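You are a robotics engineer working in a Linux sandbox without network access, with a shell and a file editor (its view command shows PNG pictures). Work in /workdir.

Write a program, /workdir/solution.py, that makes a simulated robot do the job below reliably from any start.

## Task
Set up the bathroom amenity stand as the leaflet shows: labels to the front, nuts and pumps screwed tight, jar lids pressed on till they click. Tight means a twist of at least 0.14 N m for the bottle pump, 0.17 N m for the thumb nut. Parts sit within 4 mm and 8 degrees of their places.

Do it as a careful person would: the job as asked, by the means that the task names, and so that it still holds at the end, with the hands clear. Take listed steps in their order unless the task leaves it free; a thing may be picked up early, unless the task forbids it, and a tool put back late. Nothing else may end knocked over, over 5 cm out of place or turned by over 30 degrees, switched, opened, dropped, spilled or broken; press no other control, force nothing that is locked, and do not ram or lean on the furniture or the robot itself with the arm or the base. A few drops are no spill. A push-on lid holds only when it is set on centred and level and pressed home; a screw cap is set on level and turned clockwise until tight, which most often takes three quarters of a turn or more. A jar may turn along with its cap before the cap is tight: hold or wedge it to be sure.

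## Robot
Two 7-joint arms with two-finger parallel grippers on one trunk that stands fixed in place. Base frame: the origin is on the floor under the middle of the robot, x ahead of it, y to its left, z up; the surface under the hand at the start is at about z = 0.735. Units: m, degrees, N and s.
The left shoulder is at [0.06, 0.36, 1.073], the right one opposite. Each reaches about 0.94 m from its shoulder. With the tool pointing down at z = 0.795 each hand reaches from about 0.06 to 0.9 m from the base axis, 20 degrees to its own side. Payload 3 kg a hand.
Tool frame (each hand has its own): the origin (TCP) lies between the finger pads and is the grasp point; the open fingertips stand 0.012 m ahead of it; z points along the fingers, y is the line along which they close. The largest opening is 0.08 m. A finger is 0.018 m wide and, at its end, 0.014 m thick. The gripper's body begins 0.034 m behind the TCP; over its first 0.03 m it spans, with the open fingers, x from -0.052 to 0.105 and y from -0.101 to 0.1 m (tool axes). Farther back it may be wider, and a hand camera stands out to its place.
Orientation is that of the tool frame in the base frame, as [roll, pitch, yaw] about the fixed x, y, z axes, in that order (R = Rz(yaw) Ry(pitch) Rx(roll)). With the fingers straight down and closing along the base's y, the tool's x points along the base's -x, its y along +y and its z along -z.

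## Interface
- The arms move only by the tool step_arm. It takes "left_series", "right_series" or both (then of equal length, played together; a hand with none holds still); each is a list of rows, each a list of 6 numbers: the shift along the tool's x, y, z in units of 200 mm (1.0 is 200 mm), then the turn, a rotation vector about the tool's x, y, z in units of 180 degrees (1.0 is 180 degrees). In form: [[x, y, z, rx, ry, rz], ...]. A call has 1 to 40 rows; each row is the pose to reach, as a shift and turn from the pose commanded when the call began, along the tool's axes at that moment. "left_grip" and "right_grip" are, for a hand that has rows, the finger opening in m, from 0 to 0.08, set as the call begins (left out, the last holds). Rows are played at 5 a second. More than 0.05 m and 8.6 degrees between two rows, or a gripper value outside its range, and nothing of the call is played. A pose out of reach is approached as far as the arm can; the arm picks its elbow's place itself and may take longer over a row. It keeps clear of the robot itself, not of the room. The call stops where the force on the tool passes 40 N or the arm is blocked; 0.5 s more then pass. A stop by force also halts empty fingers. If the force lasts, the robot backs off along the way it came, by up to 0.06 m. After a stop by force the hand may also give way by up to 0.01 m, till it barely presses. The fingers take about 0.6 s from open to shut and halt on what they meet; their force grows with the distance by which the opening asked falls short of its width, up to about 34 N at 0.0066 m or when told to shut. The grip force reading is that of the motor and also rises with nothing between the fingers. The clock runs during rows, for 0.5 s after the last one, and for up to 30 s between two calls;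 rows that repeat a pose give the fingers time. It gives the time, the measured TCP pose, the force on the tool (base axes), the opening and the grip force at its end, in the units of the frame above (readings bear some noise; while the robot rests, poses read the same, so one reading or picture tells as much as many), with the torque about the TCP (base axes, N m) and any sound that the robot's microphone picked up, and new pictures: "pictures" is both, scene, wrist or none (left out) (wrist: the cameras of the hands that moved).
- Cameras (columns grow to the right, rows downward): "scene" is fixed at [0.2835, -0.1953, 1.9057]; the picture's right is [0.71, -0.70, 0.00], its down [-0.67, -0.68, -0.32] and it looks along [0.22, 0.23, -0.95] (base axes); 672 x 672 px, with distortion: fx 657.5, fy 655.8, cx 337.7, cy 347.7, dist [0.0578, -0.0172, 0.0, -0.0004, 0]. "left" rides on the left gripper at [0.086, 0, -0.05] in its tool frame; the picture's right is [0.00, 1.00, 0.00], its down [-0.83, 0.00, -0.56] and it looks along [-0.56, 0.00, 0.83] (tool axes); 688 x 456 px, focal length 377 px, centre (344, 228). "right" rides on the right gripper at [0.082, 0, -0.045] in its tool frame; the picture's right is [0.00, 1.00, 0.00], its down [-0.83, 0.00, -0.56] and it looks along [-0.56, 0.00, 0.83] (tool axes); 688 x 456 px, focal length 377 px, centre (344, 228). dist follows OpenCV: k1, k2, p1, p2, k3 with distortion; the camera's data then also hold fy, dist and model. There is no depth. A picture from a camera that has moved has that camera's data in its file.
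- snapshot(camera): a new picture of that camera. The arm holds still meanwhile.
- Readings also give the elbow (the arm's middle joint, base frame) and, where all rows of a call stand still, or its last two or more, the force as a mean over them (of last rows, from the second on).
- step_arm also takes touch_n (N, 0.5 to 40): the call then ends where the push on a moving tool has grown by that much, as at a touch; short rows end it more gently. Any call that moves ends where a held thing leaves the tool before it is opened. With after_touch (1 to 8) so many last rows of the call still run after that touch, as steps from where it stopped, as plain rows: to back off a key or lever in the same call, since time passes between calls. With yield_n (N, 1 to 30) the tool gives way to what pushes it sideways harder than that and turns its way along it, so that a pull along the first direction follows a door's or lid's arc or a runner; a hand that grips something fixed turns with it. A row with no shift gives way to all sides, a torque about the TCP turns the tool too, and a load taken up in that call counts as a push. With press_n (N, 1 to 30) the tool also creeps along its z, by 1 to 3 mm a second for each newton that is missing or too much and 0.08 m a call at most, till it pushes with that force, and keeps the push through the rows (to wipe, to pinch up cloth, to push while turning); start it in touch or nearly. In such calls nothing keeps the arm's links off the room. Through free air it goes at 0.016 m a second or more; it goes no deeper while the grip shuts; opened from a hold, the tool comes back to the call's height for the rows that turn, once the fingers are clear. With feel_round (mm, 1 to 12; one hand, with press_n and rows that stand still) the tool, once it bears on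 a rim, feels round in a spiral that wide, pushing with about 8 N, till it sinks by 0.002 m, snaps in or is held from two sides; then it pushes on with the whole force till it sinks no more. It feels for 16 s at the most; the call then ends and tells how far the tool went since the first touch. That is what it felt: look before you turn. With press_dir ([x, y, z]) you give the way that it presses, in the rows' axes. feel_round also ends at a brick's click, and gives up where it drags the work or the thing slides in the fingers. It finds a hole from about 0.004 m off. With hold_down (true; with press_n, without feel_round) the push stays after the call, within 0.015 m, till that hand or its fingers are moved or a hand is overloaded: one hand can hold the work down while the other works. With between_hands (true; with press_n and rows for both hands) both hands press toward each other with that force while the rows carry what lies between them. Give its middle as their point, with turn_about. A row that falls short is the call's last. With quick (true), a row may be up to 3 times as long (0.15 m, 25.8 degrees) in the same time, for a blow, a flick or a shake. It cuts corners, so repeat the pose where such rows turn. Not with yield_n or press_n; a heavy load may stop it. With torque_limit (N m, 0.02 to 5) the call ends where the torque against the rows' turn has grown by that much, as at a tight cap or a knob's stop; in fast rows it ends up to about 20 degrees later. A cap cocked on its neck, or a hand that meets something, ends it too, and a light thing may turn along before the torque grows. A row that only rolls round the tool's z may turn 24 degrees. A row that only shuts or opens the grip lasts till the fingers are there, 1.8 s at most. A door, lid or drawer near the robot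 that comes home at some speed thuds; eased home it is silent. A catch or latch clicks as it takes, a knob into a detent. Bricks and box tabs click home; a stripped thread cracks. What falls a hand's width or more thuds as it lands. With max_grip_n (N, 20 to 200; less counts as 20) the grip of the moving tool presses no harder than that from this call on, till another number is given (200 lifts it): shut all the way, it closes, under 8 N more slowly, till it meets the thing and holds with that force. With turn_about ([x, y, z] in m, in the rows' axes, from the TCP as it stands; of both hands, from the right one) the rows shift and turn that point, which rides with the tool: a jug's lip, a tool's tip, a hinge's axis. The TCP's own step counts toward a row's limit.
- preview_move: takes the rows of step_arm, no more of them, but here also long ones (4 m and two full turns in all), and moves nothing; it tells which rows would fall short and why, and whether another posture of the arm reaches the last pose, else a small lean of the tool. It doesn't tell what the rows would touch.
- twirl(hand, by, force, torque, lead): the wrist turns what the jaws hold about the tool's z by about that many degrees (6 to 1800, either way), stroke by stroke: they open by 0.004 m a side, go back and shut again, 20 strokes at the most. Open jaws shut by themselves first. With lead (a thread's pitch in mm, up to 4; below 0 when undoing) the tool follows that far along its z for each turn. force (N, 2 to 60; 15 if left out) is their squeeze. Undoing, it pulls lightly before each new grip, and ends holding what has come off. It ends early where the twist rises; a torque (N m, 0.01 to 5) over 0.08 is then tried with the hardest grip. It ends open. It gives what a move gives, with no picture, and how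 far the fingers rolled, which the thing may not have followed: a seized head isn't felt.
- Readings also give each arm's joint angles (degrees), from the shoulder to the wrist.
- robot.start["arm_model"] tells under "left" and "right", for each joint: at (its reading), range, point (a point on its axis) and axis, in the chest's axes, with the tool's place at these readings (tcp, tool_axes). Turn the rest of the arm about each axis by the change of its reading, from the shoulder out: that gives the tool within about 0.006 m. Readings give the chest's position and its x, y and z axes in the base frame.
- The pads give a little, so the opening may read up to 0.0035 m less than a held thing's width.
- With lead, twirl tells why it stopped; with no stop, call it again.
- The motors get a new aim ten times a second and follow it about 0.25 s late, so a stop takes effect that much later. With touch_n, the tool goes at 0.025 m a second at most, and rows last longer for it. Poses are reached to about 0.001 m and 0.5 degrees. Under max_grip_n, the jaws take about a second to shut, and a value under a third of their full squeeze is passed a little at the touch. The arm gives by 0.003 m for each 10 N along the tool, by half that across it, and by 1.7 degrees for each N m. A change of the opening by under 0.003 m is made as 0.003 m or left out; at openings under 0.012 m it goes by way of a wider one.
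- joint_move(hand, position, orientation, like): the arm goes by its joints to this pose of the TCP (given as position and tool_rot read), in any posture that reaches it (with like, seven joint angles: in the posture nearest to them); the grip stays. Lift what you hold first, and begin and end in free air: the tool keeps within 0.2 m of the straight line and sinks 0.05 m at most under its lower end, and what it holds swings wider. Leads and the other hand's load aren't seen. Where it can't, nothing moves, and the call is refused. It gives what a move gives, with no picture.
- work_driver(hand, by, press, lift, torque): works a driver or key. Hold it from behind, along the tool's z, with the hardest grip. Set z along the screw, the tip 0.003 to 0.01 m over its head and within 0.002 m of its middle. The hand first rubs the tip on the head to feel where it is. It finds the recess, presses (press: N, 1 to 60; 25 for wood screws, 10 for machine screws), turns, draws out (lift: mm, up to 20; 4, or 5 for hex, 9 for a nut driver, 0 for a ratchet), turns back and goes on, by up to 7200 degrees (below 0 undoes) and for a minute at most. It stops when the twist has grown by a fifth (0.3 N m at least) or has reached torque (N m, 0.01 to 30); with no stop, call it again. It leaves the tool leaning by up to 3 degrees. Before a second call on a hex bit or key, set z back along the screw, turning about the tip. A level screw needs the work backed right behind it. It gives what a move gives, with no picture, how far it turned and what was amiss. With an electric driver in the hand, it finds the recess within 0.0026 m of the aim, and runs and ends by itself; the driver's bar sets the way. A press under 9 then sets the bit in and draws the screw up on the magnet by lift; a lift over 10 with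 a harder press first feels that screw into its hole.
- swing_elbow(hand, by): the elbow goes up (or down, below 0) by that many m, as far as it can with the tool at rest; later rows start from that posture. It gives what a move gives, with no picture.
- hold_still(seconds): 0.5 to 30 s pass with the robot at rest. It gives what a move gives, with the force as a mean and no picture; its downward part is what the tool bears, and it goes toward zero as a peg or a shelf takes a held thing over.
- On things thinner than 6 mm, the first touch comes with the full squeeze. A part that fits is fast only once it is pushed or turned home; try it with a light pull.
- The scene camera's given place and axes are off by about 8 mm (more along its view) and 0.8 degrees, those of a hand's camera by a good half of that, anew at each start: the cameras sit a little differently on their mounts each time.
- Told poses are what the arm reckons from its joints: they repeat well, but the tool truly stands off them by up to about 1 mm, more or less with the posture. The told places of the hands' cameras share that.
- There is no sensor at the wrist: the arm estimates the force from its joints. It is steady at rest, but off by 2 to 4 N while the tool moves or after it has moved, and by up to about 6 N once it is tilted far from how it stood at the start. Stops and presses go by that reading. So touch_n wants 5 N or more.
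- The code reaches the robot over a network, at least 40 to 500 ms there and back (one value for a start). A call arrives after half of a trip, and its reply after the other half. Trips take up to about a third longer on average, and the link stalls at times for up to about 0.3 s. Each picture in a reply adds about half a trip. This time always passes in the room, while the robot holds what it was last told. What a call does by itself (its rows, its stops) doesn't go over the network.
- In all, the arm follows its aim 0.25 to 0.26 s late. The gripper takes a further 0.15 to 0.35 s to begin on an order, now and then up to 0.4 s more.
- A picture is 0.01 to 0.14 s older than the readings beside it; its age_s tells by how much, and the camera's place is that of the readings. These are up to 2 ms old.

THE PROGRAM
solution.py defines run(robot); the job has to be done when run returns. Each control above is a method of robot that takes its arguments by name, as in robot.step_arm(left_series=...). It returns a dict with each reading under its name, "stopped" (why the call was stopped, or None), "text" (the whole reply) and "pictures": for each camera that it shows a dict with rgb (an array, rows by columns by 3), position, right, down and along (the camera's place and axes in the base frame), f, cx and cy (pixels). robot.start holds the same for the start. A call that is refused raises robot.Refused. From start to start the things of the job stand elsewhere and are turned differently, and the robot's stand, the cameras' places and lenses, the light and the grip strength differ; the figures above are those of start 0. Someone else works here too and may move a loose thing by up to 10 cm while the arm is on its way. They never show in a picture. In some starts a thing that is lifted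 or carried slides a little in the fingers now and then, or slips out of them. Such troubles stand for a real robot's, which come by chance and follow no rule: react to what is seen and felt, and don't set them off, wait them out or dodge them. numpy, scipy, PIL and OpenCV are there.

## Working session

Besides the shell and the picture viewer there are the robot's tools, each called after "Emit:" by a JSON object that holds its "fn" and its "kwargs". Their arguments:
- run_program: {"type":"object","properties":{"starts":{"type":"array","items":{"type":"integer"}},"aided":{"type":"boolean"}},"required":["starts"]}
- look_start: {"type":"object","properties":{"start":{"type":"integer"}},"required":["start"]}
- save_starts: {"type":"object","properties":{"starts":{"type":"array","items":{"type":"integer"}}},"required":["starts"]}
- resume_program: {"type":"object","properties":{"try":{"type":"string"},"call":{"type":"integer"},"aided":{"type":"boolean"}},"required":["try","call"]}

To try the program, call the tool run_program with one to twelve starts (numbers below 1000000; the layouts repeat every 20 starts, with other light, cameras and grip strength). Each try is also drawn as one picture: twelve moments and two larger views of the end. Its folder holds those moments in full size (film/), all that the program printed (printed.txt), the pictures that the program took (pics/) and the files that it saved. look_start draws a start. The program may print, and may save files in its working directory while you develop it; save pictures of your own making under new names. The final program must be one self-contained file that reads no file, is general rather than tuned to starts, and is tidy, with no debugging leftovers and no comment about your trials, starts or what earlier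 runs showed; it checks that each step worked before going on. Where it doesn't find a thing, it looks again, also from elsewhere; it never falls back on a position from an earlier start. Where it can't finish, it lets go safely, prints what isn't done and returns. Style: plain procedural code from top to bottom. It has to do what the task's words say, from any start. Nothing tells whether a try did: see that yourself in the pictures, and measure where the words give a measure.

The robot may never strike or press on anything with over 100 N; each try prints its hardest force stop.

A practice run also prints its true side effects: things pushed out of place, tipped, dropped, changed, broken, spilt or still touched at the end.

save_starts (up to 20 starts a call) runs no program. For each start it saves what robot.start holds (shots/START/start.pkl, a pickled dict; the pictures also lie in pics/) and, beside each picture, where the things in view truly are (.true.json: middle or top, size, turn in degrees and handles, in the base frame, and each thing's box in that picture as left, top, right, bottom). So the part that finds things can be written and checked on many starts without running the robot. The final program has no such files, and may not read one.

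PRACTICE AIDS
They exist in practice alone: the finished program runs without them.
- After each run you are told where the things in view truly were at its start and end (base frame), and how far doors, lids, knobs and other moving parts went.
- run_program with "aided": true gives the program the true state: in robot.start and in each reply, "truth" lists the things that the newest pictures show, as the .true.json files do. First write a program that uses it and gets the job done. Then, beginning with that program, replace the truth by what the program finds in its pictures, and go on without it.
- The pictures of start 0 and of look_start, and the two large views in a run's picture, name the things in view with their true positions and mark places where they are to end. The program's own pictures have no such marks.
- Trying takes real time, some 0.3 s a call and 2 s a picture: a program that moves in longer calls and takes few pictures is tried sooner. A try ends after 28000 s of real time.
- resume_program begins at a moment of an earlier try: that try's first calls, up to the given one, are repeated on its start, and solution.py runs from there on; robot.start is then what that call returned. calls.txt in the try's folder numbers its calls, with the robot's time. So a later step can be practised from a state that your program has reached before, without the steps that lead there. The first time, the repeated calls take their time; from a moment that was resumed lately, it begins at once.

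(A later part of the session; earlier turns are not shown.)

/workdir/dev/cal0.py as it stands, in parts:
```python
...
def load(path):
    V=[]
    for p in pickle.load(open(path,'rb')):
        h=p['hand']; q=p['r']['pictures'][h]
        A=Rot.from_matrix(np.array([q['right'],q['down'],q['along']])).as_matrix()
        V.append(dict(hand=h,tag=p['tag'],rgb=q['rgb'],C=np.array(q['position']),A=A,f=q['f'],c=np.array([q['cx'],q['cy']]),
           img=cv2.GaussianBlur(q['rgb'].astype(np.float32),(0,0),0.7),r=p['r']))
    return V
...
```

```bash
cd /workdir && ls -la . dev runs && cat dev/base0.py dev/base1.py
```

```text
.:
total 40
drwxr-xr-x  7 agent agent 4096 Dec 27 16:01 .
drwxr-xr-x 22 root  root  4096 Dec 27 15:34 ..
drwxr-xr-x  2 agent agent 4096 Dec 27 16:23 dev
drwxr-xr-x  2 agent agent 4096 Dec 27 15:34 pics
drwxr-xr-x 10 agent agent 4096 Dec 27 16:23 runs
drwxr-xr-x 22 agent agent 4096 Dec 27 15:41 shots
-rw-r--r--  1 agent agent 7857 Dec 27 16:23 solution.py
drwxr-xr-x  3 agent agent 4096 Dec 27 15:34 start0

dev:
total 48
drwxr-xr-x 2 agent agent 4096 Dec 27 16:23 .
drwxr-xr-x 7 agent agent 4096 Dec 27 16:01 ..
-rw-r--r-- 1 agent agent 1653 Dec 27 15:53 base0.py
-rw-r--r-- 1 agent agent 3721 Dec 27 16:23 base1.py
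-rw-r--r-- 1 agent agent 5384 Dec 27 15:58 cal0.py
-rw-r--r-- 1 agent agent  953 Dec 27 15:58 cal14.pkl
-rw-r--r-- 1 agent agent  508 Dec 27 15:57 mont.py
-rw-r--r-- 1 agent agent  989 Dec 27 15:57 ortho.py
-rw-r--r-- 1 agent agent 6418 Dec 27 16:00 shape0.py
-rw-r--r-- 1 agent agent 1338 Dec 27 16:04 side.py

runs:
total 40
drwxr-xr-x 10 agent agent 4096 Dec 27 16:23 .
drwxr-xr-x  7 agent agent 4096 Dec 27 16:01 ..
drwxr-xr-x  4 agent agent 4096 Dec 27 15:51 002_start0
drwxr-xr-x  4 agent agent 4096 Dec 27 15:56 003_start14
drwxr-xr-x  4 agent agent 4096 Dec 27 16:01 004_start14
drwxr-xr-x  4 agent agent 4096 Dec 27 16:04 005_start14
drwxr-xr-x  4 agent agent 4096 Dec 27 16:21 006_start14
drwxr-xr-x  4 agent agent 4096 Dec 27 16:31 007_start14
drwxr-xr-x  4 agent agent 4096 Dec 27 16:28 007_start34
drwxr-xr-x  4 agent agent 4096 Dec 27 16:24 007_start54
import numpy as np, cv2, time, pickle
from scipy.spatial.transform import Rotation as Rot
DOWN=np.array([[-1.,0,0],[0,1,0],[0,0,-1]])
def Rz(a): return Rot.from_euler('z',a,degrees=True).as_matrix()
def Ry(a): return Rot.from_euler('y',a,degrees=True).as_matrix()
def Rx(a): return Rot.from_euler('x',a,degrees=True).as_matrix()
S={'pics':[]}
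def log(*a):
    with open('log.txt','a') as f: print(*a,file=f)
def pose(h):
    r=S['r']; return np.array(r[h+'_position']),Rot.from_euler('xyz',r[h+'_tool_rot'],degrees=True).as_matrix()
def rows(h,p,R,step=0.04,ang=8):
    p0,R0=pose(h)
    d=R0.T@(np.array(p)-p0); rv=Rot.from_matrix(R0.T@R).as_rotvec()
    n=int(max(1,np.ceil(np.linalg.norm(d)/step),np.ceil(np.degrees(np.linalg.norm(rv))/ang)))
    return [list(d*k/n/0.2)+list(rv*k/n/np.pi) for k in range(1,n+1)]
def go(h,p,R,step=0.04,grip=None,ang=8,hold=0,tag='',**kw):
    rr=rows(h,p,R,step,ang); rr+=[rr[-1]]*hold
    a={h+'_series':rr}
    if grip is not None: a[h+'_grip']=grip
    S['r']=S['robot'].step_arm(**a,**kw)
    r=S['r']
    log(h,tag,'t',r['time_s'],'err',np.round((pose(h)[0]-p)*1000,1),np.round(np.degrees(Rot.from_matrix(pose(h)[1]@R.T).as_rotvec()),2),r['stopped'],r[h+'_wrist_force'],r[h+'_joint angles'],r[h+'_gripper_width'])
    if r.get('pictures'):
        S['pics'].append(dict(hand=h,tag=tag,r=r))
    return r
def view(h,target,psi,tilt=0,dist=0.25,tag='',**kw):
    R=Rz(psi)@Ry(-tilt)@DOWN
    cam=np.array([0.086,0,-0.05]); along=np.array([-0.563,0,0.826])
    p=np.array(target)-R@(cam+dist*along)
    return go(h,p,R,pictures='wrist',tag=tag,hold=2,**kw)
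def save(): pickle.dump(S['pics'],open('pics.pkl','wb'))
import numpy as np, cv2, time, pickle
from scipy.spatial.transform import Rotation as Rot
DOWN=np.array([[-1.,0,0],[0,1,0],[0,0,-1]])
def Rz(a): return Rot.from_euler('z',a,degrees=True).as_matrix()
def Ry(a): return Rot.from_euler('y',a,degrees=True).as_matrix()
def Rx(a): return Rot.from_euler('x',a,degrees=True).as_matrix()
S={'pics':[]}
def log(*a):
    with open('log.txt','a') as f: print(*a,file=f)
def pose(h):
    r=S['r']; return np.array(r[h+'_position']),Rot.from_euler('xyz',r[h+'_tool_rot'],degrees=True).as_matrix()
def rows(h,p,R,step=0.04,ang=8):
    p0,R0=pose(h)
    d=R0.T@(np.array(p)-p0); rv=Rot.from_matrix(R0.T@R).as_rotvec()
    n=int(max(1,np.ceil(np.linalg.norm(d)/step),np.ceil(np.degrees(np.linalg.norm(rv))/ang)))
    return [list(d*k/n/0.2)+list(rv*k/n/np.pi) for k in range(1,n+1)]
def go(h,p,R,step=0.04,grip=None,ang=8,hold=0,tag='',**kw):
    rr=rows(h,p,R,step,ang); rr+=[rr[-1]]*hold
    a={h+'_series':rr}
    if grip is not None: a[h+'_grip']=grip
    S['r']=S['robot'].step_arm(**a,**kw)
    r=S['r']
    log(h,tag,'t',r['time_s'],'err',np.round((pose(h)[0]-p)*1000,1),np.round(np.degrees(Rot.from_matrix(pose(h)[1]@R.T).as_rotvec()),2),r['stopped'],r[h+'_wrist_force'],r[h+'_joint angles'],r[h+'_gripper_width'])
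    if r.get('pictures'):
        S['pics'].append(dict(hand=h,tag=tag,r=r))
    return r
def view(h,target,psi,tilt=0,dist=0.25,tag='',**kw):
    R=Rz(psi)@Ry(-tilt)@DOWN
    cam=np.array([0.086,0,-0.05]); along=np.array([-0.563,0,0.826])
    p=np.array(target)-R@(cam+dist*along)
    return go(h,p,R,pictures='wrist',tag=tag,hold=2,**kw)
def save(): pickle.dump(S['pics'],open('pics.pkl','wb'))
T0=time.time()
def T(r,h,*a):
    t=r['text'].split('\n'); log(' #',*a,[l[:150] for l in t if not l.startswith(('left_','right_','chest','time','stops so')) and 'joints allow' not in l], 'mz',r[h+'_moment'][2],'f',r[h+'_wrist_force'],r[h+'_position'],r[h+'_tool_rot'][2],'t',r['time_s'],'real',round(time.time()-T0))
def call(h,fn,*a,**k):
    S['r']=r=getattr(S['robot'],fn)(**k); T(r,h,*a); return r
def mv(h,p,R,grip=None,**k):
    go(h,p,R,grip=grip,hold=1,step=0.049); return go(h,p,R,hold=1,**k)
def pick(h,p,R,w,tag,up=0.97):
    p=np.array(p); go(h,[*pose(h)[0][:2],up],pose(h)[1],step=.049); go(h,[p[0],p[1],up],R,grip=w,step=.049); go(h,p+[0,0,0.04],R,hold=2)
    go(h,p,R,step=0.01,hold=2); r=go(h,p,R,grip=0,hold=3,tag=tag); T(r,h,tag,'grip',r[h+'_gripper_width'],r[h+'_gripper_force'],np.round(np.array(r[h+'_position'])-p,4)); go(h,[p[0],p[1],up],R,step=0.04,hold=1,pictures='wrist',tag=tag+'_up')
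def put(h,p,R,tag,pre=0.015,up=0.97,w=None,tol=0.003):
    p=np.array(p); go(h,[p[0],p[1],up],R,step=.049); mv(h,p+[0,0,pre],R,pictures='wrist',tag=tag+'_hover')
    r=go(h,p-[0,0,0.003],R,step=0.0015,touch_n=6,tag=tag+'_seat'); T(r,h,tag,'seat',np.round(np.array(r[h+'_position'])-p,4))
    if r[h+'_position'][2]-p[2]>tol:
        r=call(h,'step_arm',tag,'feel',**{h+'_series':[[0]*6]*5},press_n=8,feel_round=4,press_dir=list(R.T@[0,0,-1.]))
    if w: rel(h,w)
def rel(h,w):
    p,R=pose(h); go(h,p,R,grip=w,hold=2); go(h,p+[0,0,0.06],R,step=0.02,pictures='wrist',tag='after')
def turn(h,deg,dz=0,rate=23.5,**k):
    n=int(np.ceil(abs(deg)/rate))
    return call(h,'step_arm','turn',deg,**{h+'_series':[[0,0,dz*i/n/0.2,0,0,deg*i/n/180] for i in range(1,n+1)]},**k)
def allow(h):
    import re
    return eval(re.search(r'allow a turn[^\[]*(\[.*\])',S['r']['text']).group(1))
def screw(h,lead,w,n,psi0):
    for i in range(n):
        z0=pose(h)[0][2]
        r=turn(h,270,lead*0.75,torque_limit=0.4)
        if r['stopped']: break
        p,R=pose(h); go(h,p,R,grip=w,hold=1); q=r[h+'_joint angles'][6]
        turn(h,-270); go(h,*pose(h),grip=0,hold=2)
```

```bash
cd /workdir && cat dev/cal0.py dev/shape0.py dev/mont.py
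```

```text
import numpy as np,cv2,pickle,sys
from scipy.spatial.transform import Rotation as Rot
from scipy.optimize import least_squares
from mont import mont
def load(path):
    V=[]
    for p in pickle.load(open(path,'rb')):
        h=p['hand']; q=p['r']['pictures'][h]
        A=Rot.from_matrix(np.array([q['right'],q['down'],q['along']])).as_matrix()
        V.append(dict(hand=h,tag=p['tag'],rgb=q['rgb'],C=np.array(q['position']),A=A,f=q['f'],c=np.array([q['cx'],q['cy']]),
           img=cv2.GaussianBlur(q['rgb'].astype(np.float32),(0,0),0.7),r=p['r']))
    return V
def cam(v,k):
    return v['C']+v['A'].T@k[:3], Rot.from_rotvec(k[3:6]).as_matrix()@v['A']
def proj(v,k,X):
    C,A=cam(v,k); d=(X-C)@A.T; n=d[:,:2]/d[:,2:]
    n=n*(1+k[7]*(n**2).sum(1,keepdims=True))
    return v['c']-0.5+v['f']*(1+k[6])*n
def prof(img,uv,n,L,st=0.5):
    s=np.arange(-L-1,L+1+1e-6,st); t=np.stack([-n[:,1],n[:,0]],1)
    acc=0
    for o in (-1,0,1):
        P=(uv[:,None]+s[None,:,None]*n[:,None]+o*t[:,None]).astype(np.float32)
        acc=acc+cv2.remap(img,P[...,0],P[...,1],cv2.INTER_LINEAR,borderMode=cv2.BORDER_REPLICATE)
    return s,acc/3
def peak(s,g):
    i=np.clip(g.argmax(1),1,g.shape[1]-2); r=np.arange(len(g))
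    a,b,c=g[r,i-1],g[r,i],g[r,i+1]
    return s[i]+np.clip(0.5*(a-c)/np.minimum(a-2*b+c,-1e-9),-1,1)*(s[1]-s[0]),b
G0=dict(xb=0.045,xf=-0.045,yb=0.042,pb=0.066,wb=0.023,ym1=0.150,ym2=0.080,rm=0.028,yj1=0.012,yj2=-0.049,rj=0.0235,yd=-0.131,dx=0.028,dy=0.0395,depth=0.012,sx0=-0.088,sx1=0.084,sy0=-0.187,sy1=0.187)
def rect(cx,cy,a,b,n=8):
    P=[];N=[];t=np.linspace(-.85,.85,n)
    for s in (1,-1):
        P+=[(cx+s*a,cy+u*b) for u in t];N+=[(s,0)]*n
        P+=[(cx+u*a,cy+s*b) for u in t];N+=[(0,s)]*n
    return np.array(P),np.array(N,float),lambda q:np.maximum(abs(q[:,0]-cx)-a,abs(q[:,1]-cy)-b)
def circ(cx,cy,r,n=32):
    t=np.arange(n)*2*np.pi/n;N=np.stack([np.cos(t),np.sin(t)],1)
    return np.array([cx,cy])+r*N,N,lambda q:np.hypot(q[:,0]-cx,q[:,1]-cy)-r
def shapes(g):
    return [rect(g['xb'],g['yb']+i*g['pb'],g['wb'],g['wb']) for i in (-1,0,1)]+[circ(g['xf'],g[y],g[r]) for y,r in (('ym1','rm'),('ym2','rm'),('yj1','rj'),('yj2','rj'))]+[rect(g['xf'],g['yd'],g['dx'],g['dy']),rect((g['sx0']+g['sx1'])/2,(g['sy0']+g['sy1'])/2,(g['sx1']-g['sx0'])/2,(g['sy1']-g['sy0'])/2,20)]
def world(T,P): return T[:3]+P@Rot.from_rotvec(T[3:6]).as_matrix().T
def measure(v,k,T,g,L):
    C=Rot.from_rotvec(T[3:6]).as_matrix().T@(cam(v,k)[0]-T[:3])
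    sh=shapes(g);low=[];ok=[];pol=[]
    for j,(P,N,sd) in enumerate(sh):
        far=((C[:2]-P)*N).sum(1)<0
        if j==len(sh)-1: low.append(far*0);ok.append(far);pol.append(np.ones(len(P)));continue
        z=-g['depth']*far; z2=-g['depth']*(~far)
        q=P+(C[:2]-P)*((z2-z)/(C[2]-z))[:,None]
        low.append(far*1);ok.append(sd(q)<-0.0003);pol.append(-np.ones(len(P)))
    low,ok,pol=map(np.concatenate,(low,ok,pol));P=np.vstack([s[0] for s in sh]);N=np.vstack([s[1] for s in sh])
    X=np.c_[P,-g['depth']*low];uv=proj(v,k,world(T,X))
    t=proj(v,k,world(T,X+1e-4*np.c_[-N[:,1],N[:,0],0*low]))-uv; n=np.stack([t[:,1],-t[:,0]],1);n/=np.linalg.norm(n,axis=1)[:,None]
    n*=np.sign(((proj(v,k,world(T,X+1e-4*np.c_[N,0*low]))-uv)*n).sum(1))[:,None]
    ok&=(uv[:,0]>8)&(uv[:,0]<680)&(uv[:,1]>8)&(uv[:,1]<448)&~((uv[:,1]>330)&(abs(uv[:,0]-344)>125))
    s,p=prof(v['img'],uv,n,L); p=p.mean(2)
    if GAM!=1: p=(p/128)**GAM*128
    gr=(p[:,2:]-p[:,:-2])*pol[:,None]
    o,b=peak(s[1:-1],gr); ok&=b>4
    return dict(i=np.nonzero(ok)[0],low=low[ok],uv=(uv+o[:,None]*n)[ok],n=n[ok],pol=pol[ok])
GAM=1
if __name__=='__main__':
    GAM=float(sys.argv[1]); full=int(sys.argv[2])
    V=[v for v in load('../runs/003_start14/pics.pkl') if v['tag'] in('stand','bar')]
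    names=[n for n in G0 if n not in('xb','yb')]
    H=['left','right']
    x=np.r_[np.zeros(16),[0.585,-0.07,0.762,0,0,0]*2,[G0[n] for n in names],np.zeros(2),np.zeros(6*len(V))]
    def un(x):
        g=dict(G0);g.update(zip(names,x[28:28+len(names)]));return {'left':x[:8],'right':x[8:16]},{'left':x[16:22],'right':x[22:28]},g,x[28+len(names):30+len(names)],x[30+len(names):].reshape(-1,6)
    for it,L in enumerate((14,14,8,5,3,2,2)):
        K,T,g,b,E=un(x);M=[measure(v,K[v['hand']],T[v['hand']]+e,g,L) for v,e in zip(V,E)]
        def res(x):
            K,T,g,b,E=un(x);P=np.vstack([s[0] for s in shapes(g)]);o=[]
            for v,m,e in zip(V,M,E):
                uv=proj(v,K[v['hand']],world(T[v['hand']]+e,np.c_[P[m['i']],-g['depth']*m['low']]))
                o.append(((uv-m['uv'])*m['n']).sum(1)+b[H.index(v['hand'])]*m['pol'])
            w=1/0.0004 if it>3 else 1e5
            return np.concatenate(o+[E[:,:3].ravel()*w,E[:,3:].ravel()*w*0.4,np.r_[x[6:8],x[14:16]]*(10 if it>2 and full else 1e5),b*(1 if it>3 else 100),(x[28:28+len(names)]-[G0[n] for n in names])*(1e4 if it<2 else 1)])
        r=least_squares(res,x,loss='soft_l1' if it<3 else 'cauchy',f_scale=1 if it<3 else 0.5,x_scale='jac',max_nfev=8);x=r.x
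        print(it,np.median(abs(r.fun)),len(r.fun))
    K,T,g,b,E=un(x);np.set_printoptions(precision=2,suppress=True,linewidth=150)
    for h in H: print(h,K[h][:3]*1e3,np.degrees(K[h][3:6]),K[h][6:]*100,T[h][:3]*1e3,np.degrees(T[h][3:]))
    print({k:round(float(v)*1e3,2) for k,v in g.items()},b)
    print(np.c_[E[:,:3]*1e3,np.degrees(E[:,3:])].std(0),abs(E[:,:3]).max(0)*1e3)
    pickle.dump((K,T,g),open('cal14.pkl','wb'))
from cal0 import *
K,TS,G=pickle.load(open('cal14.pkl','rb'))
V=load('../runs/003_start14/pics.pkl')
def ring(z,a,b=None,r=None,n=48,c=(0,0)):
    b=a if b is None else b; r=a if r is None else r
    t=(np.arange(n)+.5)*2*np.pi/n
    return np.c_[c[0]+np.sign(np.cos(t))*(a-r)+r*np.cos(t),c[1]+np.sign(np.sin(t))*(b-r)+r*np.sin(t),np.full(n,z)]*1e-3
def st(*a): return np.vstack(a)
UP=np.array([0,0,1.])
def bottle(a=22,r=4,h=76,h2=80,a2=19,rn=11.5,ri=8.5,H=102,la=17,l0=20,l1=62):
    lab=np.array([[-a,-la,l0],[-a,la,l0],[-a,la,l1],[-a,-la,l1]])*1e-3
    return [st(ring(0,a-1.5,a-1.5,r-1),ring(2,a,a,r),ring(h,a,a,r),ring(h2,a2,a2,r-1)),st(ring(80,rn),ring(H-1,rn),ring(H,rn-.7))],[(ring(H,ri),UP),(lab,np.array([-1.,0,0]))]
def mug(r0=25,r1=28.3,ri=25,H=78): return [st(ring(0,r0-1),ring(1.5,r0),ring(H,r1))],[(ring(H,ri),UP),(ring(H,r1),UP)]
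def jar(r=22,ri=18.5,H=52,r0=22): return [st(ring(0,r0),ring(H,r))],[(ring(H,ri),UP),(ring(H,r),UP)]
def lid(r=22.5,z0=6,H=18,rt=22): return [st(ring(z0,r),ring(H-1,r),ring(H,rt))],[(ring(H,rt),UP)]
def nut(r=12,h=12,H=17,rt=10): return [st(ring(0,r),ring(h,r),ring(H,rt))],[(ring(H,rt),UP)]
def dish(a=38,b=27,r=7,H=24,w=3,t=1): return [st(ring(0,a-t,b-t,r),ring(H,a,b,r))],[(ring(H,a-w,b-w,r-w),UP),(ring(H,a,b,r),UP)]
def soap(a=28,b=18,r=7,H=26,e=5):
    return [st(*[ring(z,a-e*(1-np.cos(t)),b-e*(1-np.cos(t)),max(r-e*(1-np.cos(t)),.5)) for t in(0,.5,1,1.57) for z in(e-e*np.sin(t),H-e+e*np.sin(t))])],[]
def sign(a=28,b=2.5,H=74): return [st(ring(20,a,b,0.01,4),ring(H,a,b,0.01,4))],[]
def bar(a=19,b=130,rh=12.3,p=65,rs=3.8,ps=117):
    return [],[(ring(8,a,b,0.01,4),UP)]+[(ring(8,rh,c=(0,y)),UP) for y in(-p,0,p)]+[(ring(8,rs,c=(0,y),n=16),UP) for y in(-ps,ps)]
def pump(rc=15,hc=16,hc2=19,rc2=13,rh=11,h0=26,H=38,nl=25,nw=3.5,n0=30,n1=37):
    noz=np.array([[x,y,z] for x in(-5,-nl) for y in(-nw,nw) for z in(n0,n1)])*1e-3
    return [st(ring(0,rc),ring(hc,rc),ring(hc2,rc2)),st(ring(h0,rh),ring(H-1,rh),ring(H,rh-1)),noz],[]
def post(r=8,h=80,rs=3,H=100): return [st(ring(20,r),ring(h,r)),st(ring(h,rs),ring(H-1,rs),ring(H,rs-1))],[(ring(h,r),UP)]
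def samples(v,k,T,model):
    parts,curves=model; allp=parts+[c[0] for c in curves]; off=np.cumsum([0]+[len(p) for p in allp])
    uv=proj(v,k,world(T,np.vstack(allp))); C=cam(v,k)[0]; out=[];hulls=[]
    for j,p in enumerate(allp):
        u=uv[off[j]:off[j+1]].astype(np.float32)
        if j<len(parts): idx=cv2.convexHull(u,returnPoints=False)[:,0]; hulls.append(u[idx])
        else:
            nn=Rot.from_rotvec(T[3:]).apply(curves[j-len(parts)][1]); d=C-world(T,p).mean(0)
            if nn@d/np.linalg.norm(d)<0.2: continue
            idx=np.arange(len(p))
        a=idx+off[j];b=np.roll(a,-1);ln=np.linalg.norm(uv[b]-uv[a],axis=1);cs=np.r_[0,np.cumsum(ln)]
        if cs[-1]>3000: continue
        s=np.arange(1,cs[-1],3.);e=np.searchsorted(cs,s)-1;w=(s-cs[e])/ln[e];t=(uv[b]-uv[a])[e]/ln[e,None]
        out.append(np.c_[a[e],b[e],w,t[:,1],-t[:,0],np.full(len(e),j)])
    if not out: return None
    o=np.vstack(out);a,b=o[:,0].astype(int),o[:,1].astype(int);w=o[:,2:3];u=uv[a]*(1-w)+uv[b]*w
    ok=(u[:,0]>8)&(u[:,0]<680)&(u[:,1]>8)&(u[:,1]<448)&~((u[:,1]>330)&(abs(u[:,0]-344)>125))
    for j,h in enumerate(hulls):
        ok&=np.array([o[i,5]==j or o[i,5]>=len(parts) or cv2.pointPolygonTest(h,tuple(map(float,u[i])),True)<-1 for i in range(len(u))])
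    return a[ok],b[ok],w[ok],o[ok,3:5],u[ok]
import inspect
def fit(fn,T0,tags,free,yaw=False,zfree=False,show=None):
    P0={n:p.default for n,p in inspect.signature(fn).parameters.items()}; free=free.split()
    W=[v for v in V if v['tag'] in tags]
    x=np.r_[np.array(T0[:3])*1e3,T0[3],[P0[n] for n in free]];x0=x.copy()
    un=lambda x:(np.r_[x[:3]*1e-3,0,0,np.radians(x[3])],fn(**dict(zip(free,x[4:]))))
    for L in (7,5,4,3,2,1.5,1.5):
        T,m=un(x);M=[]
        for v in W:
            k=K[v['hand']]; C,A=cam(v,k)
            if (T[:3]-C)@A[2]<0.1: continue
            s=samples(v,k,T,m)
            if s is None or len(s[0])<10: continue
            a,b,w,n,u=s; ss,p=prof(np.sqrt(v['img'])*12,u,n,L); g=np.linalg.norm(p[:,2:]-p[:,:-2],axis=2)
            o,st_=peak(ss[1:-1],g*np.exp(-.5*(ss[1:-1]/(L*1.5))**2)); ok=st_>4
            M.append((v,a[ok],b[ok],w[ok],n[ok],(u+o[:,None]*n)[ok]))
        def res(x):
            T,m=un(x);X=world(T,np.vstack(m[0]+[c[0] for c in m[1]]));o=[]
            for v,a,b,w,n,u in M:
                uv=proj(v,K[v['hand']],X);o.append(((uv[a]*(1-w)+uv[b]*w-u)*n).sum(1))
            return np.concatenate(o+[(x-x0)*np.r_[.01,.01,.1 if zfree else 100,.01 if yaw else 100,np.full(len(free),.1)]])
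        r=least_squares(res,x,loss='cauchy',f_scale=L/4,max_nfev=10);x=r.x
    print(fn.__name__,np.round(x[:4],1),{n:round(float(a),1) for n,a in zip(free,x[4:])},'med',round(np.median(abs(r.fun)),2),len(r.fun))
    ims=[]
    for v,a,b,w,n,u in M[::max(1,len(M)//3)][:3]:
        T,m=un(x);uu=samples(v,K[v['hand']],T,m)[4];c=(uu.min(0)+uu.max(0))/2;sc=200/(np.ptp(uu,axis=0).max()+16)
        im=cv2.warpAffine(np.clip(v['rgb']*1.4,0,255).astype(np.uint8),np.array([[-sc,0,110+sc*c[0]],[0,-sc,110+sc*c[1]]]),(220,220),flags=cv2.INTER_CUBIC)
        for q in uu: cv2.circle(im,tuple(np.round(110-(q-c)*sc).astype(int)),0,(0,255,255),1)
        ims.append(im)
    return (ims+ims)[:3]
if __name__=='__main__':
    I=[]
    I+=fit(bottle,[.632,.172,.744,0],('bottles','nuts','dish','pumps'),'a r h h2 a2 rn ri H la l0 l1',True)
    I+=fit(bottle,[.661,.242,.744,30],('bottles','nuts','dish','pumps'),'a r h h2 a2 rn ri H la l0 l1',True)
    I+=fit(mug,[.746,-.415,.744,0],('mugs','jars','sign'),'r0 r1 ri H')
    I+=fit(jar,[.622,-.402,.744,0],('mugs','jars','sign','lids'),'r r0 ri H')
    I+=fit(lid,[.525,-.389,.744,0],('jars','sign','lids','soap'),'r z0 H rt')
    I+=fit(nut,[.53,.275,.744,0],('bottles','nuts','dish'),'r h H rt')
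    I+=fit(dish,[.538,.176,.744,81],('bottles','nuts','dish'),'a b r H w t',True)
    I+=fit(soap,[.517,-.495,.744,-55],('soap','sign','lids'),'a b r H e',True)
    I+=fit(sign,[.62,-.474,.744,0],('soap','sign','jars'),'a b H',True)
    I+=fit(bar,[.74,-.07,.756,0],('bar',),'a b rh p rs ps',True,True)
    I+=fit(pump,[.725,.253,.824,0],('pumps','bottles'),'rc hc hc2 rc2 rh h0 H nl nw n0 n1',False,True)
    I+=fit(post,[.63,-.145,.762,0],('stand','bar'),'r h rs H')
    fit(post,[.63,.089,.762,0],('stand','bar','bottles','dish'),'r h rs H')
    mont(I,6)
import cv2,numpy as np
def mont(ims,cols,path='/tmp/a.png',scale=1):
    h=max(i.shape[0] for i in ims); w=max(i.shape[1] for i in ims)
    rows=(len(ims)+cols-1)//cols
    M=np.zeros((rows*h,cols*w,3),np.uint8)
    for k,i in enumerate(ims):
        if i.ndim==2: i=np.dstack([i]*3)
        M[k//cols*h:k//cols*h+i.shape[0],k%cols*w:k%cols*w+i.shape[1]]=i
    if scale!=1: M=cv2.resize(M,None,fx=scale,fy=scale,interpolation=cv2.INTER_AREA if scale<1 else cv2.INTER_CUBIC)
    cv2.imwrite(path,M[...,::-1])
```

View /workdir/start0/pics/000_scene.png

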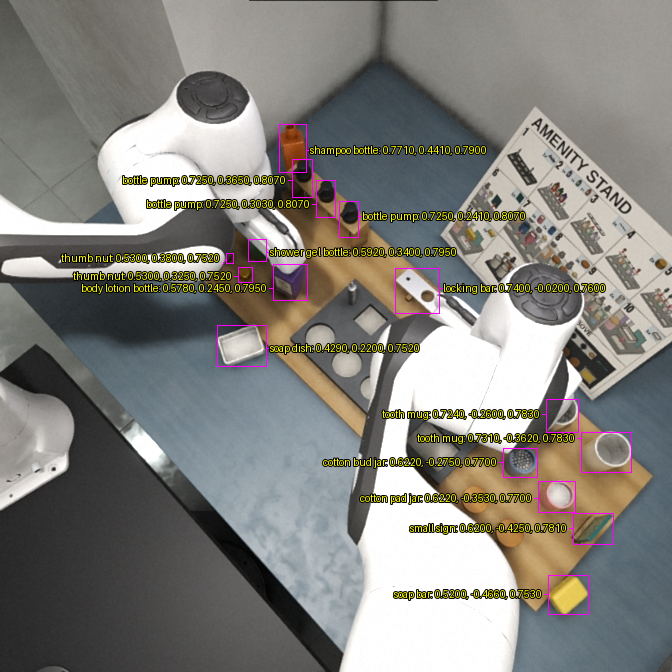

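```bash
cd /workdir && ls shots/0 shots/0/pics && python3 -c "
import json,glob
t=json.load(open(glob.glob('shots/0/pics/*scene.true.json')[0])); print(json.dumps(t)[:1500])
" && python3 - <<'E'
import json,glob,numpy as np
for s in range(20):
    T={}
    for f in sorted(glob.glob(f'shots/{s}/pics/*.true.json')):
        t=json.load(open(f))
        L=t if isinstance(t,list) else t.get('things',t)
        for o in L:
            T[(o['name'],tuple(np.round(o.get('middle',o.get('top')),3)))]=o
    bar=[k[1] for k in T if k[0]=='locking bar']
    o0=np.array(bar[0][:2])-[.155,0] if bar else np.zeros(2)
    print(s,np.round(o0,3),' '.join(f"{k[0].split()[-2][:4]+k[0].split()[-1][:3]}({(k[1][0]-o0[0])*1e3:.0f},{(k[1][1]-o0[1])*1e3:.0f})" for k in sorted(T) if 'pump' not in k[0] and 'locking' not in k[0] and 'sign' not in k[0]))
E
```

```text
shots/0:
pics
start.pkl

shots/0/pics:
000_left.json
000_left.png
000_left.true.json
000_right.json
000_right.png
000_right.true.json
000_scene.json
000_scene.png
000_scene.true.json
{"time_s": 0.0, "things": [{"name": "tooth mug", "centre": [0.724, -0.26, 0.783], "size": [0.057, 0.056, 0.078], "yaw": 33.0, "tilt": 0, "foot_top_z": [0.744, 0.822], "box": [546, 399, 578, 432]}, {"name": "tooth mug", "centre": [0.731, -0.362, 0.783], "size": [0.057, 0.056, 0.078], "yaw": -169.0, "tilt": 0, "foot_top_z": [0.744, 0.822], "box": [581, 432, 631, 472]}, {"name": "cotton bud jar", "centre": [0.622, -0.275, 0.77], "size": [0.044, 0.044, 0.052], "yaw": -90.0, "tilt": 0, "foot_top_z": [0.744, 0.796], "box": [503, 448, 537, 477]}, {"name": "cotton pad jar", "centre": [0.622, -0.353, 0.77], "size": [0.044, 0.044, 0.052], "yaw": -90.0, "tilt": 0, "foot_top_z": [0.744, 0.796], "box": [538, 481, 575, 512]}, {"name": "soap dish", "centre": [0.429, 0.22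, 0.752], "size": [0.076, 0.054, 0.024], "yaw": 155.0, "tilt": 6, "foot_top_z": [0.735, 0.769], "box": [217, 325, 266, 366]}, {"name": "small sign", "centre": [0.62, -0.425, 0.781], "size": [0.056, 0.005, 0.074], "yaw": 0.0, "tilt": 0, "foot_top_z": [0.744, 0.818], "box": [573, 513, 613, 544]}, {"name": "shampoo bottle", "centre": [0.771, 0.441, 0.79], "size": [0.044, 0.044, 0.102], "yaw": 147.0, "tilt": 19, "foot_top_z": [0.734, 0.845], "box": [279, 124, 306, 172]}, {"name": "shower gel bottle", "centre": [0.592, 0.34, 0.795], "size": [0.044, 0.044, 0.102], "yaw": -126.0, "tilt": 0, "foot_top_z": [0.744, 0.846], "box": [248, 239, 266, 261]}, {"name": "body lotion bottle", "centre": [0.578, 0.245, 0.795], "size": [0.044, 0.0Traceback (most recent call last):
  File "<stdin>", line 8, in <module>
    return _wrapfunc(a, 'round', decimals=decimals, out=out)
    return _wrapit(obj, method, *args, **kwds)
    result = getattr(arr, method)(*args, **kwds)
TypeError: unsupported operand type(s) for *: 'NoneType' and 'float'
```

```bash
cd /workdir/dev && python3 - <<'E'
import pickle
from mont import mont
P=pickle.load(open('../runs/007_start14/pics.pkl','rb'))
print([(p['hand'],p['tag']) for p in P])
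P2=pickle.load(open('../runs/007_start34/pics.pkl','rb'))
print([(p['hand'],p['tag']) for p in P2])
print(P[0]['r']['text'])
print({k:(v if k!='rgb' else v.shape) for k,v in P[0]['r']['pictures'][P[0]['hand']].items()})
st=pickle.load(open('../shots/0/start.pkl','rb'))
print(st.keys()); print(st['arm_model'])
print({k:(v if k!='rgb' else v.shape) for k,v in st['pictures']['scene'].items()})
E
```

```text
[('right', 'bar_up'), ('right', 'barpark_hover'), ('right', 'after'), ('left', 'bottle_up'), ('left', 'bottle_hover'), ('left', 'after'), ('right', 'bar_up'), ('right', 'bar_hover'), ('right', 'after'), ('left', 'nut_up'), ('left', 'nut_hover'), ('left', 'nut_tq'), ('left', 'nut_tq'), ('left', 'nut_tq'), ('left', 'after'), ('left', 'pump_up'), ('left', 'pump_hover'), ('left', 'pump_tq'), ('left', 'pump_tq'), ('left', 'pump_tq'), ('left', 'after')]
[('right', 'sign_up'), ('right', 'sign_hover'), ('right', 'after'), ('right', 'jar_up'), ('right', 'jar_hover'), ('right', 'after'), ('right', 'jar_up'), ('right', 'jar_hover'), ('right', 'after'), ('right', 'lid_up'), ('right', 'lid_hover'), ('right', 'after'), ('right', 'lid_done'), ('right', 'lid_up'), ('right', 'lid_hover'), ('right', 'after'), ('right', 'lid_done'), ('right', 'mug_up'), ('right', 'mug_hover'), ('right', 'after'), ('right', 'soap_up'), ('right', 'soap_hover'), ('right', 'after'), ('left', 'dish_up'), ('left', 'dish_hover'), ('left', 'after')]
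time_s: 14.1
left_position: [0.4499, 0.4001, 1.0499]
left_tool_rot: [180.0, 0.0, 179.9]
left_wrist_force: [-0.6, 0.1, 0.5]
left_moment: [-0.04, 0.08, -0.17]
left_gripper_width: 0.08
left_gripper_force: 0.0
left_joint angles: [3.0, -26.3, -8.5, 148.4, -4.5, 57.7, -2.3]
left_elbow: [-0.0061, 0.376, 1.392]
right_position: [0.7399, -0.0687, 0.8997]
right_tool_rot: [179.9, 0.0, -90.0]
right_wrist_force: [-1.2, 0.6, -1.0]
right_moment: [-0.2, -0.03, 0.03]
right_gripper_width: 0.0378
right_gripper_force: 21.9
right_joint angles: [10.4, 46.5, 17.8, 76.3, -14.9, 59.5, -59.4]
right_elbow: [0.334, -0.284, 1.234]
right joints allow a turn about the tool's z of: [200.0, -160.0]
chest position: [0.0001, 0.0, 1.0731]
chest axes: [[1.0, 0.0, 0.0], [0.0, 1.0, 0.0], [0.0, 0.0, 1.0]]
{'position': array([ 0.7397, -0.1544,  0.9503]), 'right': array([-1.    , -0.0013,  0.0015]), 'down': array([-3.000e-04,  8.273e-01,  5.618e-01]), 'along': array([-0.0019,  0.5618, -0.8272]), 'f': 376.7, 'cx': 344.0, 'cy': 228.0, 'age_s': 0.037, 'rgb': (456, 688, 3)}
dict_keys(['stopped', 'text', 'time_s', 'left_position', 'left_tool_rot', 'left_wrist_force', 'left_moment', 'left_gripper_width', 'left_gripper_force', 'left_joint angles', 'left_elbow', 'right_position', 'right_tool_rot', 'right_wrist_force', 'right_moment', 'right_gripper_width', 'right_gripper_force', 'right_joint angles', 'right_elbow', 'chest position', 'chest axes', 'pictures', 'arm_model'])
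{'left': {'at': [9.35, -13.59, 7.9, 133.12, 2.13, 60.36, 15.97], 'range': [[-164.0, 164.0], [-99.0, 99.0], [-164.0, 164.0], [6.0, 174.0], [-164.0, 164.0], [-33.0, 179.0], [-209.0, 119.0]], 'point': [[0.06, 0.36, 0.0], [0.06, 0.36, 0.0], [-0.0133, 0.3721, 0.3071], [0.0632, 0.348, 0.3264], [0.4225, 0.2419, 0.2081], [0.4225, 0.2419, 0.2081], [0.5071, 0.2176, 0.1012]], 'axis': [[0.0, 0.0, -1.0], [0.1625, 0.9867, 0.0], [0.2319, -0.0382, -0.972], [0.2929, 0.9556, 0.0323], [-0.8356, 0.2394, 0.4944], [0.2754, 0.9613, 0.0], [-0.0001, 0.0001, 1.0]], 'slides': [False, False, False, False, False, False, False], 'tcp': [0.5071, 0.2176, 0.0012], 'tool_axes': [[-1.0, 0.0004, -0.0001], [0.0004, 1.0, -0.0001], [0.0001, -0.0001, -1.0]]}, 'right': {'at': [16.71, 4.6, 5.04, 115.49, -0.49, 59.93, 22.05], 'range': [[-164.0, 164.0], [-99.0, 99.0], [-164.0, 164.0], [6.0, 174.0], [-164.0, 164.0], [-33.0, 179.0], [-209.0, 119.0]], 'point': [[0.06, -0.36, 0.0], [0.06, -0.36, 0.0], [0.0843, -0.3527, 0.315], [0.1607, -0.3222, 0.3084], [0.5074, -0.183, 0.1873], [0.5074, -0.183, 0.1873], [0.589, -0.1501, 0.0803]], 'axis': [[0.0, 0.0, 1.0], [-0.2876, 0.9577, 0.0], [0.0769, 0.0231, 0.9968], [-0.3703, 0.9289, 0.007], [0.8025, 0.3237, -0.5012], [-0.3743, 0.9273, -0.0003], [0.0, -0.0003, -1.0]], 'slides': [False, False, False, False, False, False, False], 'tcp': [0.589, -0.1502, -0.0197], 'tool_axes': [[-1.0, 0.0013, 0.0], [0.0013, 1.0, -0.0003], [0.0, -0.0003, -1.0]]}}
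{'position': array([ 0.2835, -0.1953,  1.9057]), 'right': array([ 0.7123, -0.7018,  0.    ]), 'down': array([-0.6654, -0.6754, -0.3179]), 'along': array([ 0.2231,  0.2264, -0.9481]), 'f': 657.5, 'cx': 337.7, 'cy': 347.7, 'fy': 655.8, 'dist': array([ 0.0578, -0.0172,  0.    , -0.0004,  0.    ]), 'model': 'radial', 'age_s': 0.111, 'rgb': (672, 672, 3)}
```

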